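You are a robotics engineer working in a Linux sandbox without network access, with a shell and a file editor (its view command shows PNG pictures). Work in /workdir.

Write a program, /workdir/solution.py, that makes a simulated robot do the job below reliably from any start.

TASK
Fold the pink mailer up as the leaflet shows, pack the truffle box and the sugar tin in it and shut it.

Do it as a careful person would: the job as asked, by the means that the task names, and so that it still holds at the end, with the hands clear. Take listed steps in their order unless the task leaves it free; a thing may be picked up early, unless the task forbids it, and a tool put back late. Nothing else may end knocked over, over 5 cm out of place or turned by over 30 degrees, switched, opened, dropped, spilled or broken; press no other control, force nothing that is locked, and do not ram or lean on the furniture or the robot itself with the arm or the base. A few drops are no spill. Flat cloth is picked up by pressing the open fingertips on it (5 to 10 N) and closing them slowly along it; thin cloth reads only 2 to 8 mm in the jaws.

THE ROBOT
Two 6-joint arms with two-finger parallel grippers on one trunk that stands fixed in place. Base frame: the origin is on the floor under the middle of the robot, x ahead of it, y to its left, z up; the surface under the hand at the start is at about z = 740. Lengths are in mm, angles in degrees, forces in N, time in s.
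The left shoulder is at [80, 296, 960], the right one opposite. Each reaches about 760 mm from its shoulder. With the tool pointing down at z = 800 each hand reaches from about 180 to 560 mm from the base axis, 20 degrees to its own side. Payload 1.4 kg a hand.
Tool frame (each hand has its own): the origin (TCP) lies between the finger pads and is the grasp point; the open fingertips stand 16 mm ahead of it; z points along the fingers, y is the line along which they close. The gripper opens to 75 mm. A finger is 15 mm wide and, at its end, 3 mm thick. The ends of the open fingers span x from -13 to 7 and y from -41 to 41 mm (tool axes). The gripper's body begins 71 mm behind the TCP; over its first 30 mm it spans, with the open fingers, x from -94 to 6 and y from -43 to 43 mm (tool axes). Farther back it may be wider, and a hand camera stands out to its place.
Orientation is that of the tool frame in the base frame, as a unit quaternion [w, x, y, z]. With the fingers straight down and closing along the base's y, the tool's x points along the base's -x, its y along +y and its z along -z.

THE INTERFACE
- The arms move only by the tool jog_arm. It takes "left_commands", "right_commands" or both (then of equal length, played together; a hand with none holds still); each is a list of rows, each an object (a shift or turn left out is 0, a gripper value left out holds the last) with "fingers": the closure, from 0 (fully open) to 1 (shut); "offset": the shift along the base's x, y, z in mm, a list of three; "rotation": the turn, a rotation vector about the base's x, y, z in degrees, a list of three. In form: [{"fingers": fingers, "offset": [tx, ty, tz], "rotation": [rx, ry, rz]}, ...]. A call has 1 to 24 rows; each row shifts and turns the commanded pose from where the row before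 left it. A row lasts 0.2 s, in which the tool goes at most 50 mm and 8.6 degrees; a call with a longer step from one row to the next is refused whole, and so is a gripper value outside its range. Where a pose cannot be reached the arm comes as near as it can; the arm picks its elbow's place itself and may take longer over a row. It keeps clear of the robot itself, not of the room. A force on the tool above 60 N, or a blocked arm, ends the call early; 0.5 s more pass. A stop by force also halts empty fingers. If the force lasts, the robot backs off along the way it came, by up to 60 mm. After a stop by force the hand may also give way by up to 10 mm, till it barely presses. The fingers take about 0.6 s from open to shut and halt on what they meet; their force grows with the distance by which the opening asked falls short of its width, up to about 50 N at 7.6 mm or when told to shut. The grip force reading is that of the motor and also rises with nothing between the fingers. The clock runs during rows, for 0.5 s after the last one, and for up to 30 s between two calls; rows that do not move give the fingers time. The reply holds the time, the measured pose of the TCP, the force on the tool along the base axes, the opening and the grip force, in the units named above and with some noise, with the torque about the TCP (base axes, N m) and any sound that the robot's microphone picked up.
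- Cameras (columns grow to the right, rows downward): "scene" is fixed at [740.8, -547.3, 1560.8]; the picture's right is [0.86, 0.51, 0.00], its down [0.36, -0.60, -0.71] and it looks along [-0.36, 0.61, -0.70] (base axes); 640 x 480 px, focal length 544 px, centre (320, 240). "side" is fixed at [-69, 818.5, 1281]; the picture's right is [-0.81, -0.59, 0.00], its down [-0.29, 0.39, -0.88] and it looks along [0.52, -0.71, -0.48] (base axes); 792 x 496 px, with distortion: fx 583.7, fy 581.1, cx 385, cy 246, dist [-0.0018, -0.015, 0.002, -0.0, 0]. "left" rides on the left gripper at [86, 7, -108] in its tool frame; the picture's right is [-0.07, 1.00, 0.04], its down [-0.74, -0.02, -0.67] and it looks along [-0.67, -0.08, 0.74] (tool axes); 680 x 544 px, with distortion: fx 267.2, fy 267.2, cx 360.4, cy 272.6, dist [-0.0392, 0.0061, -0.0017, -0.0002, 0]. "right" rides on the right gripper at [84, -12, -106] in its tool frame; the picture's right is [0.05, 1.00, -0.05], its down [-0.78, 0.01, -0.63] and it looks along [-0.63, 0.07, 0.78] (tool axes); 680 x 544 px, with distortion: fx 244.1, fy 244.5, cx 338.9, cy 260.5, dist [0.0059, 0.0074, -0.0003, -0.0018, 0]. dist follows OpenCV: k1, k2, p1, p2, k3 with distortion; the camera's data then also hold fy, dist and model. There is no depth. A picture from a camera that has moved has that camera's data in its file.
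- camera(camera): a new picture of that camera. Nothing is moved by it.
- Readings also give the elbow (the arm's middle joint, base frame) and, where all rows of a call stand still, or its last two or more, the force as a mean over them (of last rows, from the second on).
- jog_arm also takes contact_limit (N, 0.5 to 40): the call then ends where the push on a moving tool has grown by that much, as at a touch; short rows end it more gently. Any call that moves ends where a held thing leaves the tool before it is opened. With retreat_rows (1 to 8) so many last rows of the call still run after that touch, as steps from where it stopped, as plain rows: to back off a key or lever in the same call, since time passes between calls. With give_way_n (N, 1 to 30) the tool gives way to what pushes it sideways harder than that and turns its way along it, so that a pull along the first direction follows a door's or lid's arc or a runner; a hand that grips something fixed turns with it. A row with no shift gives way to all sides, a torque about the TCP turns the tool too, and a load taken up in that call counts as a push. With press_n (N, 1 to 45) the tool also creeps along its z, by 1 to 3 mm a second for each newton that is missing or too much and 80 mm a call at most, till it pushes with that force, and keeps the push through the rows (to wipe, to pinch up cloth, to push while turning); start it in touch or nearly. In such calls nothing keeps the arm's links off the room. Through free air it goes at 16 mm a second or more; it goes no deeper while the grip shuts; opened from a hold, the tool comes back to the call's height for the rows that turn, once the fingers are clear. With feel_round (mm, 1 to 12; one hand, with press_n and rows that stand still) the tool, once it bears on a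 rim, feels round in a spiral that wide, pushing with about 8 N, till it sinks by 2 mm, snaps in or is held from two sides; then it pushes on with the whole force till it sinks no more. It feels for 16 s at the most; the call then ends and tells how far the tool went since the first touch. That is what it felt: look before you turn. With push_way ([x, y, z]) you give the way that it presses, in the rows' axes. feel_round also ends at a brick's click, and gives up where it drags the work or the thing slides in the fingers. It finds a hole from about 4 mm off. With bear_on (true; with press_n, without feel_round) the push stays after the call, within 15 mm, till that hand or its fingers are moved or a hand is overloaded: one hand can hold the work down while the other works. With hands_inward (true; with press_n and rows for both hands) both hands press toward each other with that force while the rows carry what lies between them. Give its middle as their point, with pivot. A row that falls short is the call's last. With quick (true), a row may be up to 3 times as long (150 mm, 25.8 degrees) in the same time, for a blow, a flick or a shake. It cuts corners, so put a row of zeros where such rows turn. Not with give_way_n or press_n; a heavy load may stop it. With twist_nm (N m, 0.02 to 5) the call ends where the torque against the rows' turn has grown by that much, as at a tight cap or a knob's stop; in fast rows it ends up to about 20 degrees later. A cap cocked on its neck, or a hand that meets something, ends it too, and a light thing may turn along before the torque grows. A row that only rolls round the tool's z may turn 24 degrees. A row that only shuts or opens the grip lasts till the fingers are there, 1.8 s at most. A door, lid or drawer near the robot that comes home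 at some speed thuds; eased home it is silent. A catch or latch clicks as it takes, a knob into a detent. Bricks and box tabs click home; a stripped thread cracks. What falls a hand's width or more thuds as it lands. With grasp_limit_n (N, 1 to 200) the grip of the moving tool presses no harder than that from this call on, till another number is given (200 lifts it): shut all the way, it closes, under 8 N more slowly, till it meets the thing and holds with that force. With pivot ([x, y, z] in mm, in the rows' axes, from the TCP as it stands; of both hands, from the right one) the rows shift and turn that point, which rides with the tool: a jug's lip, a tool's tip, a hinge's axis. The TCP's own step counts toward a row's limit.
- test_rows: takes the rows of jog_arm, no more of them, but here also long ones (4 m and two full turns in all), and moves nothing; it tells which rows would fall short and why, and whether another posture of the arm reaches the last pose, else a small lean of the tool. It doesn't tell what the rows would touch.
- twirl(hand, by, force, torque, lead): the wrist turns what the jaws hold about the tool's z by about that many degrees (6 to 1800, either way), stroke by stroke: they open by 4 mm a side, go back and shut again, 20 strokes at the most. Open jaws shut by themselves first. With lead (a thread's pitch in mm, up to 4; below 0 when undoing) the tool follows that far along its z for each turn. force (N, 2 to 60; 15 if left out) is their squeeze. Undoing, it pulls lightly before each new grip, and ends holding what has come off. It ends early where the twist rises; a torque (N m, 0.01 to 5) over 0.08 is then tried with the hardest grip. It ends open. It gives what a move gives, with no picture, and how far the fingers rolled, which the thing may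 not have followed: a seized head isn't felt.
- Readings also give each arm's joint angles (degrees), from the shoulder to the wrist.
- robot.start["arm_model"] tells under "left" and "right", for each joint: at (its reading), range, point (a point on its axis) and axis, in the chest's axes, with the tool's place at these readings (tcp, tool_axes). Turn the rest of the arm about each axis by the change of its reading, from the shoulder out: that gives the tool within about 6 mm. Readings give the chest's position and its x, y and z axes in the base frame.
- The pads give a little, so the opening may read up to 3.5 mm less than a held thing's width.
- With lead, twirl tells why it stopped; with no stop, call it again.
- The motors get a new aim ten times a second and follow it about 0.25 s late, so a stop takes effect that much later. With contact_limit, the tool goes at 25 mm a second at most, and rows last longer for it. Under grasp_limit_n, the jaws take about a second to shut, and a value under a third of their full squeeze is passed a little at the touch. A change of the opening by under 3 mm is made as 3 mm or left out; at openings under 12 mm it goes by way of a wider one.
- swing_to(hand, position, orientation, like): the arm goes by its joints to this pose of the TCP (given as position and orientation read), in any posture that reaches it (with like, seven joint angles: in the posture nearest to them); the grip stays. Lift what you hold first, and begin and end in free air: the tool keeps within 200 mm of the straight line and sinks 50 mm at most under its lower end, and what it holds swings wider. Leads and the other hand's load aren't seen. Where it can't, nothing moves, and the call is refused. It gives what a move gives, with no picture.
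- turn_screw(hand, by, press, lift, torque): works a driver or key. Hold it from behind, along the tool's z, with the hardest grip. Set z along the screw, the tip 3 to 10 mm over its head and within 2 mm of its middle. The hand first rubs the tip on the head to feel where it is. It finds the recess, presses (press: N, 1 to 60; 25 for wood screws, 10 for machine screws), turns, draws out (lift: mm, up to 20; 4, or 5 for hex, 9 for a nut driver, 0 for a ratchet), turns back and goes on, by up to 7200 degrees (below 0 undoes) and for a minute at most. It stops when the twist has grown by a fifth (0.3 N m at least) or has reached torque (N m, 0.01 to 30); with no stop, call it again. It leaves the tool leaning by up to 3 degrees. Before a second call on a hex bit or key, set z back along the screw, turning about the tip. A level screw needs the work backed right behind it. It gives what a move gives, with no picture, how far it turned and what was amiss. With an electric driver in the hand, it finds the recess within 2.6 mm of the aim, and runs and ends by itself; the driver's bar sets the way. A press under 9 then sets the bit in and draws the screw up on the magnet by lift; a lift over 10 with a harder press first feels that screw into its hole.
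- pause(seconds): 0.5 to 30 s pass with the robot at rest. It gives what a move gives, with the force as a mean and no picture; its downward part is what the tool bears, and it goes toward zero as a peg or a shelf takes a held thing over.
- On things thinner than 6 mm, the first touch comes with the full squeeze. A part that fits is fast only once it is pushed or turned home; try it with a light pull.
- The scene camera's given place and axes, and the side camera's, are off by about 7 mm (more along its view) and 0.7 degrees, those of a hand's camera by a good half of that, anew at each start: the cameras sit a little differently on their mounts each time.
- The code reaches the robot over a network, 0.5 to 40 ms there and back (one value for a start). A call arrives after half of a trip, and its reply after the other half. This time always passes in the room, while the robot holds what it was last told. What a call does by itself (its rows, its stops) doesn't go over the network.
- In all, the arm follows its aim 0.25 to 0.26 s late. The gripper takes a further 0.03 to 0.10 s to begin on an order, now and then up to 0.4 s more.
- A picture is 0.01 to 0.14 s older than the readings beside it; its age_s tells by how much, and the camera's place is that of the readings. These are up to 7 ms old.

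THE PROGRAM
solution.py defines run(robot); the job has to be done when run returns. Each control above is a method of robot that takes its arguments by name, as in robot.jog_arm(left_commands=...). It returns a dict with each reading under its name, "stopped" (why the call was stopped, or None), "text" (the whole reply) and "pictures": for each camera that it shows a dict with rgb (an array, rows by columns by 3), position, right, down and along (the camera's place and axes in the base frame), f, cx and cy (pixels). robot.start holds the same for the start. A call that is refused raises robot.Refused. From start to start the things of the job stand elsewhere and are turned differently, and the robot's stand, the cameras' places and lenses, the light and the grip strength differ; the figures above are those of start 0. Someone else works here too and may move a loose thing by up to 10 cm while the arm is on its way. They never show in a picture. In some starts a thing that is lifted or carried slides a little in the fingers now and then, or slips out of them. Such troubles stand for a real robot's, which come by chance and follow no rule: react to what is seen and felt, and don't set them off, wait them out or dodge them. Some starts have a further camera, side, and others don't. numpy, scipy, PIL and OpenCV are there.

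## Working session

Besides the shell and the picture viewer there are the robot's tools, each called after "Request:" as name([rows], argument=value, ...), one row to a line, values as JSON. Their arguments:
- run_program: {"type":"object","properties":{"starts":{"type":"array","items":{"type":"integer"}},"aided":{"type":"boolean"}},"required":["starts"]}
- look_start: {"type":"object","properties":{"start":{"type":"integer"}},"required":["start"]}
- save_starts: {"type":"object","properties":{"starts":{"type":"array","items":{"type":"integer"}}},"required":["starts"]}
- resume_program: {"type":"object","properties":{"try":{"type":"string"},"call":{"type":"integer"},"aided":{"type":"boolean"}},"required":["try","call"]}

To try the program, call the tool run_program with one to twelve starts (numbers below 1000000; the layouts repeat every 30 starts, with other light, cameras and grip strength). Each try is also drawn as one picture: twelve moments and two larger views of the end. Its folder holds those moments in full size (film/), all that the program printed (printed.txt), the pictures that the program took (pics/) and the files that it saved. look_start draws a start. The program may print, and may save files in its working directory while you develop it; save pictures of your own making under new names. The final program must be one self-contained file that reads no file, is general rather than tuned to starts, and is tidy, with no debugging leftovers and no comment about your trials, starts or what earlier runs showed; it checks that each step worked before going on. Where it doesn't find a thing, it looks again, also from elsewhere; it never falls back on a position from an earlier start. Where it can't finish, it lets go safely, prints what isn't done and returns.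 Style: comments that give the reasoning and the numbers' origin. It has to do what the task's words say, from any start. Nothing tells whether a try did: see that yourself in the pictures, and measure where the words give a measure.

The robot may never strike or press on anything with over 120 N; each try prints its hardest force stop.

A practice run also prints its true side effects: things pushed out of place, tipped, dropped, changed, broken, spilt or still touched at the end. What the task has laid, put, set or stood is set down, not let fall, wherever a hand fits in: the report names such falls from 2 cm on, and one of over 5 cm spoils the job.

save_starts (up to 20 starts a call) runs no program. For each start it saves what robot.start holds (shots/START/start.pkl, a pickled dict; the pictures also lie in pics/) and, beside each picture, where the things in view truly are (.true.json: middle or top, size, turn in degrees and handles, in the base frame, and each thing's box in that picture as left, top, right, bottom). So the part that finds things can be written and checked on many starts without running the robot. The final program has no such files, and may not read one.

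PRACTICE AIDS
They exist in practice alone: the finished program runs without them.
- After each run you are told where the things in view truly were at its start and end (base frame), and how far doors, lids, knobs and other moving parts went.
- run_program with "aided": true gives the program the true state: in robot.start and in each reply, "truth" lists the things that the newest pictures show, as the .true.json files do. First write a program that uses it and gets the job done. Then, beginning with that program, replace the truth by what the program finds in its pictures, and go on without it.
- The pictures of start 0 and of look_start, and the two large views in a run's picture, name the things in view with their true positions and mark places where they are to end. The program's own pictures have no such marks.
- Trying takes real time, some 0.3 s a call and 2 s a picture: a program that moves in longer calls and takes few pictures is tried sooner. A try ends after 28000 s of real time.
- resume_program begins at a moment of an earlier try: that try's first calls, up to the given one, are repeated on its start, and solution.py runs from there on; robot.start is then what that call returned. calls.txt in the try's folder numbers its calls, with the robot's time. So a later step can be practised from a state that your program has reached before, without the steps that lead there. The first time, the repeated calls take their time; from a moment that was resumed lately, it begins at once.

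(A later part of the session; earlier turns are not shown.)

```bash
cd /workdir; ls; ls dev runs; cat dev/lib0.py dev/lib1.py
```

```text
dev
pics
runs
shots
solution.py
start0
dev:
cal1.py
cam.py
cfit.py
e.py
e_cal.py
e_scoop.py
g.py
geo.py
k0.py
leaf.png
lib0.py
lib1.py
m.png
mont.py
rect.png
rect.py
sheet0.png
sheet1.png
t.py
tab.py
vis0.py

runs:
003_start7
004_start7
005_start7
006_start7
007_start7
008_start7
009_start7
010_start7
011_start7
012_start7
013_start21
013_start7
014_start7
015_start7
016_start7
017_start7
018_start7
019_start7
import numpy as np, time, json, pickle
np.set_printoptions(precision=1,suppress=True,linewidth=200)
from scipy.spatial.transform import Rotation as Rot
A=lambda *v: np.array(v,float)
def unit(v): v=np.asarray(v,float); return v/np.linalg.norm(v)
def rot(axis,deg): return Rot.from_rotvec(unit(axis)*np.radians(deg)).as_matrix()
def frame(z,x=None,y=None):
    z=unit(z)
    if x is not None:
        y=unit(np.cross(z,x))
    else:
        y=unit(np.asarray(y,float)-z*np.dot(y,z))
    return np.stack([np.cross(y,z),y,z],1)
class Bot:
    def __init__(s,robot):
        s.r=robot; s.last=robot.start; s.log=[]
        if 'left_position' not in s.last: s.last=robot.pause(seconds=0.5)
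        s.cmd={h:s.pose(h) for h in('left','right')}
    def pose(s,h):
        q=s.last[h+'_orientation']; return np.array(s.last[h+'_position']),Rot.from_quat([*q[1:],q[0]]).as_matrix()
    def force(s,h): return np.array(s.last[h+'_contact_force'])
    def show(s,tag,h):
        r=s.last; print('%6.1f'%r['t'],tag,h,r[h+'_position'],'err',np.round(s.pose(h)[0]-s.cmd[h][0],1),'F',r[h+'_contact_force'],'T',r[h+'_torque'],'dq',np.round(joints(h,r)-ik(h,*s.cmd[h])[0],1),'w',r[h+'_width'],r['stopped'] or '',[l for l in r['text'].split('\n') if 'sound' in l or 'short' in l] or '')
    def move(s,left=None,right=None,v=30,w=7,grip={},tag=None,hold=0,**kw):
        paths={h:(p if isinstance(p,list) else [p]) for h,p in(('left',left),('right',right)) if p is not None}
        for h in grip: paths.setdefault(h,[s.cmd[h]])
        m=max(len(p) for p in paths.values()); rows={h:[] for h in paths}; cur=dict(s.cmd)
        for i in range(m):
            d={}
            for h,p in paths.items():
                P,R=p[min(i,len(p)-1)]; d[h]=(P-cur[h][0],Rot.from_matrix(R@cur[h][1].T).as_rotvec(degrees=True)); cur[h]=(np.array(P,float),R)
            n=int(max(1,*[np.ceil(max(np.linalg.norm(a)/v,np.linalg.norm(b)/w)-1e-6) for a,b in d.values()]))
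            for h in paths:
                row={'offset':(d[h][0]/n).tolist(),'rotation':(d[h][1]/n).tolist()}
                if h in grip: row['fingers']=1-grip[h]/75
                rows[h]+=[row]*n
        for h in rows: rows[h]+=[{'offset':[0,0,0]}]*hold
        N=len(rows[h])
        for i in range(0,N,24):
            s.last=s.r.jog_arm(**{h+'_commands':rows[h][i:i+24] for h in rows},**kw)
            if s.last['stopped']: break
        for h in paths: s.cmd[h]=s.pose(h) if s.last['stopped'] or 'press_n' in kw else cur[h]
        if tag or s.last['stopped']:
            for h in paths: s.show(tag,h)
        return s.last
    def rel(s,h,d,**kw): return s.move(**{h:(s.cmd[h][0]+d,s.cmd[h][1])},**kw)
    def pic(s,c):
        r=s.r.camera(camera=c); s.truth={t['name']:t for t in r.get('truth',[])}; return r['pictures'][c]
    def look(s,*cs,tag=''):
        T={}
        for c in cs: s.pic(c); T.update(s.truth)
        s.truth=T; m=T.get('pink mailer',{})
        print('   TRUE',tag,m.get('centre'),m.get('yaw'),m.get('tilt'),{n[12:]:t['now'] for n,t in T.items() if abs(t.get('now',0))>0.5})
        return T
def tip(P,R,y=0,x=0):
    "pose that puts the tool point (x,y,16) at P"
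    return np.asarray(P,float)-R@A(x,y,16),R
import math
R0=A([0,0,1],[0,1,0],[-1,0,0])
BASE={'left':A(60,300,960),'right':A(60,-300,960)}
LO=A(-148,-88,2,-88,-88,-118); HI=A(148,118,175,88,88,118)
def ik(h,p,R):
    "joint angles (deg; same signs for both arms) and the margin (deg) to the nearest limit, <0 if out of reach"
    M=R@R0.T; W=p-M@A(166.3,0,-44)-BASE[h]
    a1=math.atan2(W[1],W[0]); c,s=math.cos(a1),math.sin(a1)
    N=A([c,s,0],[-s,c,0],[0,0,1])@M
    a5=math.asin(max(-1,min(1,N[1,0]))); th=math.atan2(-N[2,0],N[0,0]); a6=math.atan2(-N[1,2],N[1,1])
    r=math.hypot(W[0],W[1])-20-74*math.cos(th); z=W[2]+74*math.sin(th)
    L=math.hypot(245,60); d=math.hypot(r,z); ce=(d*d-264**2-L*L)/(2*264*L)
    e=math.acos(max(-1,min(1,ce)))
    a2=math.atan2(r,z)-math.atan2(L*math.sin(e),264+L*math.cos(e)); a3=e+math.atan2(60,245)
    q=np.degrees([a1,a2,a3,th-a2-a3+math.pi/2,a5,a6])
    m=min((q-LO).min(),(HI-q).min(),(264+L-d)/2)
    return q,m
def Rx(a): c,s=math.cos(math.radians(a)),math.sin(math.radians(a)); return A([1,0,0],[0,c,-s],[0,s,c])
def Ry(a): c,s=math.cos(math.radians(a)),math.sin(math.radians(a)); return A([c,0,s],[0,1,0],[-s,0,c])
def Rz(a): c,s=math.cos(math.radians(a)),math.sin(math.radians(a)); return A([c,-s,0],[s,c,0],[0,0,1])
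def fk(h,q,full=False):
    M=Rz(q[0]); P=[BASE[h]+M@A(20,0,0)]; Ms=[M]
    M=M@Ry(q[1]); P.append(P[-1]+M@A(0,0,264)); Ms.append(M)
    M=M@Ry(q[2]-90); P.append(P[-1]+M@A(245,0,60)); Ms.append(M)
    M=M@Ry(q[3]); P.append(P[-1]+M@A(74,0,0)); Ms.append(M)
    M=M@Rz(q[4]); Ms.append(M); M=M@Rx(q[5]); P.append(P[-1]+M@A(166.3,0,-44)); Ms.append(M)
    return (P,Ms) if full else (P[-1],M@R0)
def joints(h,r):
    q=r[h+'_joint angles']; s=1 if h=='right' else -1
    return A(s*q[0],q[1],q[3],q[4],-s*(q[5]-90),s*q[6])
class Box:
    def __init__(s,c,yaw): s.c=np.array(c,float); s.R=Rz(yaw)
    def P(s,x,y,z): return s.c+s.R@A(x,y,z)
    def D(s,x,y,z): return s.R@A(x,y,z)
def sd(a): return math.sin(math.radians(a))
def cd(a): return math.cos(math.radians(a))
KP=A(80,80,80,10,10,10)
def jac(h,q,at):
    P,Ms=fk(h,q,True); pt=P[-1]+Ms[-1]@R0@at
    ax=[A(0,0,1),Ms[0][:,1],Ms[0][:,1],Ms[0][:,1],Ms[3][:,2],Ms[4][:,0]]; O=[BASE[h],P[0],P[1],P[2],P[3],P[3]]
    return np.array([np.cross(a,pt-o) for a,o in zip(ax,O)]).T/1000,np.array(ax).T
def loaded(h,pose,F,at=A(2,0,16),T=A(0,0,0)):
    q=ik(h,*pose)[0]; J,W=jac(h,q,at)
    return fk(h,q+np.degrees((J.T@F+W.T@T)/KP))
def touch(b,h,pose,deep=12):
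    "goes down till the tip bears; returns the pose as read there"
    b.move(**{h:(pose[0]+A(0,0,15),pose[1])})
    b.move(**{h:loaded(h,pose,A(0,0,-5))},v=6,hold=1)
    p=b.pose(h)[0]; print('touch',h,p-pose[0])
    return p[2]-pose[0][2]
class W:
    "waypoint: tool point `at` at P, tool axes R, force F on the world, opening g"
    def __init__(s,P,R,F=(0,0,0),g=None,at=(2,0,16)): s.P=np.array(P,float); s.R=R; s.F=np.array(F,float); s.g=g; s.at=np.array(at,float)
    def but(s,d=(0,0,0),**k):
        w=W(s.P+np.array(d,float),s.R,s.F,s.g,s.at)
        for a,v in k.items(): setattr(w,a,np.array(v,float) if a in('F','P','at') else v)
        return w
class Bot2(Bot):
    def __init__(s,robot,off):
        Bot.__init__(s,robot); s.off={h:A(*off[h]) for h in off}
        s.w={h:W(*fk(h,s.q(h)),g=s.last[h+'_width'],at=(0,0,0)) for h in off}
    def q(s,h): return ik(h,*s.pose(h))[0]+s.off[h]
    def at(s,h,at=None): P,R=fk(h,s.q(h)); return P+R@(s.w[h].at if at is None else at)
    def push(s,h):
        dq=np.radians(ik(h,*s.cmd[h])[0]-ik(h,*s.pose(h))[0]); J,_=jac(h,s.q(h),s.w[h].at); w=1/A(.6,.7,.6,.1,.1,.1)
        return np.linalg.lstsq(J.T*w[:,None],KP*dq*w,rcond=None)[0]
    def show(s,tag,h):
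        r=s.last; B=s.B; print('%.0fs'%r['t'],tag,h[0],B.R.T@(s.at(h)-B.c),'err',B.R.T@(s.at(h)-s.w[h].P),'push',B.R.T@s.push(h),'w',r[h+'_width'],r['stopped'] or '',[l for l in r['text'].split('\n') if 'sound' in l or 'short' in l] or '')
    def go(s,left=None,right=None,v=30,w=7,tag=None,hold=0,**kw):
        paths={h:(p if isinstance(p,list) else [p]) for h,p in(('left',left),('right',right)) if p is not None}
        rows={h:[] for h in paths}
        for i in range(max(len(p) for p in paths.values())):
            d={}
            for h,p in paths.items():
                a=s.w[h]; b=p[min(i,len(p)-1)].but(); b.g=a.g if b.g is None else b.g
                P0=a.P+a.R@(b.at-a.at); d[h]=(a,b,P0,Rot.from_matrix(b.R@a.R.T).as_rotvec()); s.w[h]=b
            n=int(max(1,*[np.ceil(max(np.linalg.norm(b.P-P0)/v,np.linalg.norm(b.F-a.F)*4/max(v,8),np.degrees(np.linalg.norm(r))/w)-1e-6) for a,b,P0,r in d.values()]))
            for h,(a,b,P0,r) in d.items():
                for t in np.arange(1,n+1)/n:
                    R=Rot.from_rotvec(r*t).as_matrix()@a.R; P=P0+(b.P-P0)*t-R@b.at
                    q,m=ik(h,P,R)
                    if m<0: print('UNREACHABLE',tag,h,q,m)
                    q=q-s.off[h]+np.degrees(jac(h,q,b.at)[0].T@(a.F+(b.F-a.F)*t)/KP); P,R=fk(h,q)
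                    dP=P-s.cmd[h][0]; dR=Rot.from_matrix(R@s.cmd[h][1].T).as_rotvec(degrees=True); k=min(1,49/(np.linalg.norm(dP)+1e-9),8.5/(np.linalg.norm(dR)+1e-9))
                    rows[h].append({'offset':(dP*k).tolist(),'rotation':(dR*k).tolist(),'fingers':float(np.clip(1-(a.g+(b.g-a.g)*t)/75,0,1))})
                    s.cmd[h]=(s.cmd[h][0]+dP*k,Rot.from_rotvec(dR*k,degrees=True).as_matrix()@s.cmd[h][1])
        for h in rows: rows[h]+=[{'offset':[0,0,0]}]*hold
        for i in range(0,len(rows[h]),24):
            s.last=s.r.jog_arm(**{h+'_commands':rows[h][i:i+24] for h in rows},**kw)
            bad=s.last['stopped'] or 'short' in s.last['text']
            if bad or 'sound' in s.last['text']: print('!!',tag,s.last['stopped'],[l for l in s.last['text'].split('\n') if 'sound' in l or 'short' in l])
            if bad:
                for h in paths: s.cmd[h]=s.pose(h); s.w[h]=W(*fk(h,s.q(h)),g=s.w[h].g,at=(0,0,0))
                break
        if tag:
            for h in paths: s.show(tag,h)
        return s.last
    def box(s,*cs,tag=''):
        m=s.look(*cs,tag=tag).get('pink mailer')
        if m: s.B=Box([*m['centre'][:2],s.B.c[2]],m['yaw'])
        return s.B
OFF7={'left':[1.1,1.9,-3.2,4.1,-.7,.9],'right':[-.8,1.2,-2.7,3.7,-.3,.2]}
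```

View /workdir/start0/pics/000_scene.png

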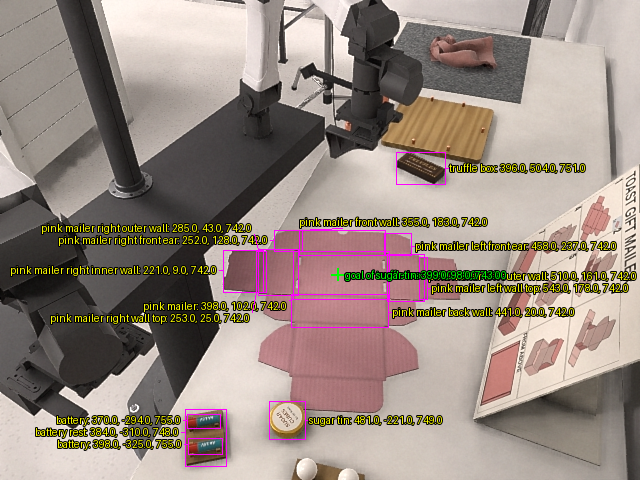

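```bash
cd /workdir; cat dev/e_scoop.py; echo ------; cat dev/e.py; echo ------; cat dev/vis0.py; echo -----; cat dev/cam.py dev/tab.py dev/mont.py; echo ----; cat dev/cfit.py
```

```text
def run(robot):
    b=Bot2(robot,OFF7); B=b.B=Box((440,1,739.5),-106)
    RT=lambda t:frame(B.D(-sd(t),0,-cd(t)),x=B.D(0,-1,0))
    RL=frame(B.D(sd(10),0,-cd(10)),x=B.D(-1,0,0))
    Y=-85; s=-np.sign(RT(10)[2,1])
    L=W(B.P(-85,-70,3),RL,g=75,at=(-2,0,16)); Q=W(B.P(162,Y,0),RT(10),g=50,at=(2,25*s,16))
    b.go(left=L.but((0,0,70)),right=Q.but((0,0,70)))
    b.go(left=L.but((0,0,10)),right=Q.but((0,0,15)))
    b.go(left=[L,L.but(F=(0,0,-3))],right=[Q,Q.but(F=(0,0,-2))],v=4,hold=1)
    b.go(left=L.but(F=(0,0,-28)),v=8)
    z=b.at('right')[2]-B.c[2]
    b.go(right=Q.but((0,0,z-3)))
    b.go(right=Q.but(P=B.P(144,Y,z-4),F=B.D(-3,0,0)),tag='in',v=3)
    p=B.R.T@(b.at('right')-B.c); Y=p[1]; X0=p[0]-56
    b.go(right=Q.but(P=B.P(p[0],Y,z-4),F=B.D(-6,0,0)),tag='in',v=3)
    b.go(right=[Q.but(P=B.P(X0+56*cd(a),Y,z+56*sd(a)),F=B.D(-6*cd(a)-sd(a),0,-6*sd(a)+cd(a))) for a in range(0,61,5)],v=6,tag='up')
    b.look('right','scene')
    b.go(right=[b.w['right'].but(F=(0,0,0)),b.w['right'].but(B.D(15,0,20),F=(0,0,0))],v=8)
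    T=b.look('right','scene'); robot.pause(seconds=10); T=b.look('right','scene')
    if T['pink mailer right front ear']['now']<8: return
    Q=W(B.P(165,Y,4),RT(55),g=0)
    b.go(right=[Q.but((0,0,60)),Q])
    for a in (60,90,120,150):
        t=max(0,a-60)
        P=lambda a:Q.but(P=B.P(90+35*cd(a)-4*sd(a)*-1,Y,2+35*sd(a)-4*cd(a)))
        b.go(right=[Q.but(P=B.P(135,Y,6))]+[P(x) for x in range(30,a+1,10)],v=6,tag='a%d'%a); b.look('right','scene')
        b.go(right=[P(x) for x in range(a,29,-10)]+[Q],v=8); b.look('right','scene')
    robot.pause(seconds=30); b.look('right','scene')
------
def run(robot):
    b=Bot2(robot,OFF7); B=b.B=Box((442,12,739.5),-105.5)
    RT=lambda t:frame(B.D(-sd(t),0,-cd(t)),x=B.D(0,-1,0))
    Y=-85; Q=W(B.P(165,Y,4),RT(50),g=0)
    P=lambda a,r=42:Q.but(P=B.P(90+r*cd(a),Y,2+r*sd(a)))
    for a in (155,200):
        b.go(right=[Q.but(P=B.P(135,Y,15))]+[P(x) for x in range(50,a+1,15)],v=8)
        if a==200: b.go(right=P(175).but(F=(0,0,-8)),v=8)
        b.show('a','right'); b.look('right','scene')
        b.go(right=[P(x) for x in range(min(a,170),29,-15)],v=10); b.look('right','scene')
    Q=Q.but(R=RT(15))
    b.go(right=[Q.but(P=B.P(135,Y,80)),Q.but(P=B.P(65,Y,80)),P(125,45)])
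    for a in (60,30,0):
        b.go(right=[P(x,45) for x in range(120,a-1,-15)]+([P(0,45).but(F=(0,0,-5))] if a==0 else []),v=8,tag='back'); b.look('right','scene')
        b.go(right=[P(x,45) for x in range(a,121,15)],v=10); b.look('right','scene')
------
import sys; sys.path.insert(0,'/workdir/dev')
from lib0 import *; from cam import *
from scipy.optimize import least_squares
from scipy.ndimage import map_coordinates
def load(f):
    p=json.load(open(f.replace('.png','.json'))); p={k:(np.array(v) if isinstance(v,list) else v) for k,v in p.items()}
    p['rgb']=cv2.imread(f)[...,::-1].copy(); return p
HALF=[(11,-125.5),(90,-125.5),(90,-124),(121,-124),(146,-110),(146,-66),(141,-61),None,(148,-59),(163,-59),None,(167,-56),(233,-53),(233,-42),None,(236,-41),(236,-20),None,(233,-18),(233,18),None,(236,20),(236,41),None,(233,42),(233,53),(167,56),None,(163,59),(148,59),None,(146,66),(146,110),(121,124),(100,124),None,(100,134),(115,144),(130,161),(141,178),(141,213),(82,234),None,(78,243),(78,281),(72,295),(58,301),(0,301)]
def samples(HALF,step=4):
    P=[];N=[]
    for a,b in zip(HALF,HALF[1:]):
        if a is None or b is None: continue
        a,b=A(*a),A(*b); L=np.linalg.norm(b-a)
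        if L<6: continue
        for t in np.linspace(2/L,1-2/L,int(L/step)+1):
            p=a+(b-a)*t; n=A(b[1]-a[1],a[0]-b[0])/L
            for s in(1,-1): P.append([s*p[0],p[1],1.5]); N.append([s*n[0],n[1],0])
    return np.array(P),np.array(N)
def pinkness(rgb):
    f=rgb.astype(np.float32)+8; return (f[...,0]-f[...,1])/(f[...,0]+f[...,1])
def fit(p,c,R,ranges=(30,20,12,8,5,3,3),half=None):
    P,N=samples(half or HALF); g=cv2.GaussianBlur(p['rgb'][...,0].astype(np.float32)-p['rgb'][...,1],(0,0),.6); V=p['rgb'].max(2).astype(np.float32)
    x=np.zeros(6); T=lambda x,P:P@(Rot.from_rotvec(x[3:]/200).as_matrix()@R).T+c+x[:3]
    for r in ranges:
        u=project(p,T(x,P)); t=project(p,T(x,P+np.cross(N,[0,0,1])))-u; n=np.stack([t[:,1],-t[:,0]],1); n/=np.linalg.norm(n,axis=1)[:,None]
        n*=np.sign(((project(p,T(x,P+N))-u)*n).sum(1))[:,None]
        s=np.arange(-r-3,r+3.01,.25); U=u[:,None]+n[:,None]*s[None,:,None]
        G=map_coordinates(g,[U[...,1],U[...,0]],order=1,cval=np.nan); W=map_coordinates(V,[U[...,1],U[...,0]],order=1)
        D=np.nan_to_num(G[:,8:-16]-G[:,16:-8]); k=D.argmax(1); i=np.arange(len(k)); ok=(D[i,k]>10)&(W[i,k+24]>100)
        e=u+n*s[k+12][:,None]
        f=lambda x:((project(p,T(x,P[ok]))-e[ok])*n[ok]).sum(1)
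        x=least_squares(lambda x:np.r_[f(x),x*.01],x,loss='cauchy',f_scale=max(.7,r/5)).x
    return c+x[:3],Rot.from_rotvec(x[3:]/200).as_matrix()@R,np.median(np.abs(f(x))),ok.sum()
def rectify(p,c,R,k=4,box=(-245,245,-135,310),z=1.5):
    X,Y=np.meshgrid(np.arange(box[0]*k,box[1]*k)/k,np.arange(box[3]*k,box[2]*k,-1)/k)
    uv=project(p,np.stack([X,Y,0*X+z],-1)@R.T+c).astype(np.float32)
    return cv2.remap(p['rgb'],uv[...,0],uv[...,1],cv2.INTER_CUBIC)
-----
import numpy as np, cv2
def project(p,P):
    P=np.asarray(P,float); d=P-np.asarray(p['position']); z=d@np.asarray(p['along'])
    x=d@np.asarray(p['right'])/z; y=d@np.asarray(p['down'])/z
    if p.get('dist') is not None:
        k1,k2,p1,p2,k3=p['dist']; r2=x*x+y*y; k=1+r2*(k1+r2*(k2+r2*k3))
        x,y=x*k+2*p1*x*y+p2*(r2+2*x*x),y*k+p1*(r2+2*y*y)+2*p2*x*y
    return np.stack([p['cx']+p['f']*x,p['cy']+p.get('fy',p['f'])*y],-1)
import json,glob,pickle,numpy as np
def things(s):
    T={}
    for f in sorted(glob.glob(f'shots/{s}/pics/*.true.json')):
        for t in json.load(open(f))['things']: T[t['name']]=t
    return T
if __name__=='__main__':
  names=set()
  for s in range(30):
    T=things(s); names|=set(T)
    m=T['pink mailer']; st=pickle.load(open(f'shots/{s}/start.pkl','rb'))
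    f=lambda n:(T[n]['centre'],T[n]['size'],T[n]['yaw']) if n in T else None
    g=lambda n: '%s %s %s'%tuple(np.array(x).astype(int).tolist() for x in f(n)) if f(n) else None
    print(s,g('pink mailer'),'|',g('truffle box'),'|',g('sugar tin'),'|',[int(v) for v in st['pictures']['scene']['position']],'side' in st['pictures'])
  print(sorted(names))
import sys
from PIL import Image, ImageDraw
def mont(fs,out='dev/m.png',cols=3,w=660):
    ims=[Image.open(f).convert('RGB') for f in fs]
    ims=[i.resize((w,int(i.height*w/i.width)),Image.LANCZOS) for i in ims]
    h=max(i.height for i in ims); cols=min(cols,len(ims)); rows=-(-len(ims)//cols)
    W=Image.new('RGB',(w*cols,h*rows))
    for k,i in enumerate(ims):
        ImageDraw.Draw(i).text((4,4),fs[k].split('/')[-1],fill=(255,0,0))
        W.paste(i,((k%cols)*w,(k//cols)*h))
    W.save(out)
if __name__=='__main__':
    mont(sys.argv[3:],cols=int(sys.argv[1]),w=int(sys.argv[2]))
----
import sys,re; sys.path.insert(0,'dev')
from lib0 import *
from collections import Counter,defaultdict
out=pickle.load(open('runs/010_start7/c.pkl','rb'))
print(Counter(m for o in out for m in re.findall(r'row \d+: ([a-z ]+)',o[2])))
def seg(a,b,r,nm,n=None):
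    a,b=np.array(a,float),np.array(b,float); n=n or int(np.linalg.norm(b-a)/max(r*.5,5))+2
    return [(a+(b-a)*t,r,nm) for t in np.linspace(0,1,n)]
def spheres(h,q):
    P,M=fk(h,q,True); S=[]; R=M[5]@R0
    def add(o,Q,L): S.extend((o+Q@p,r,nm) for p,r,nm in L)
    add(P[0],M[1],seg((0,0,0),(0,0,264),33,'upper'))
    add(P[1],M[2],seg((0,0,0),(60,0,60),42,'elbow')+seg((60,0,60),(245,0,60),30,'fore'))
    add(P[2],M[3],seg((0,0,0),(0,0,1),36,'j4')+seg((74,0,50),(74,0,70),32,'j5'))
    add(P[4],R,seg((-44,0,-166),(-44,0,-95),29,'motor')+seg((-16,0,-120),(86,0,-120),5,'bar')+seg((92,0,-118),(92,0,-119),15,'cam'))
    for y in (-30,0,30): add(P[4],R,seg((-82,y,-68),(-6,y,-68),13,'rail'))
    add(P[4],R,seg((2,0,12),(-3,0,-20),5,'tip')+seg((2,0,12),(-30,0,-20),5,'tip')+seg((-8,0,-35),(-45,0,-40),15,'fing'))
    return np.array([s[0] for s in S]),np.array([s[1] for s in S]),[s[2] for s in S]
def dist(l,r):
    a,ra,na=spheres('left',ik('left',*l)[0]); b,rb,nb=spheres('right',ik('right',*r)[0])
    D=np.linalg.norm(a[:,None]-b[None],axis=2)-ra[:,None]-rb[None]; i,j=np.unravel_index(D.argmin(),D.shape)
    return D[i,j],tuple(sorted((na[i],nb[j])))
if __name__=='__main__':
  G=defaultdict(list); F=defaultdict(list)
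  for ll,rr,t in out:
    m=re.match(r'left hand would fall short: row 11 \(row 11: the arm would meet the other arm; short by ([\d.]+) mm and ([\d.]+)',t)
    if m and 'right hand' not in t:
        Q=ll[-1][0]+unit(ll[-2][0]-ll[-1][0])*float(m[1]); d,k=dist((Q,ll[-1][1]),rr[-1]); G[k].append(d)
    elif t.startswith('every'):
        d,k=min(dist((ll[-1][0]+(ll[-2][0]-ll[-1][0])*s,ll[-1][1]),rr[-1]) for s in np.linspace(0,1,12)); F[k].append(d)
  for k in sorted(G,key=lambda k:-len(G[k])): print(k,len(G[k]),np.percentile(G[k],[0,25,50,75,100]),'free min',np.sort(F[k])[:3])
```

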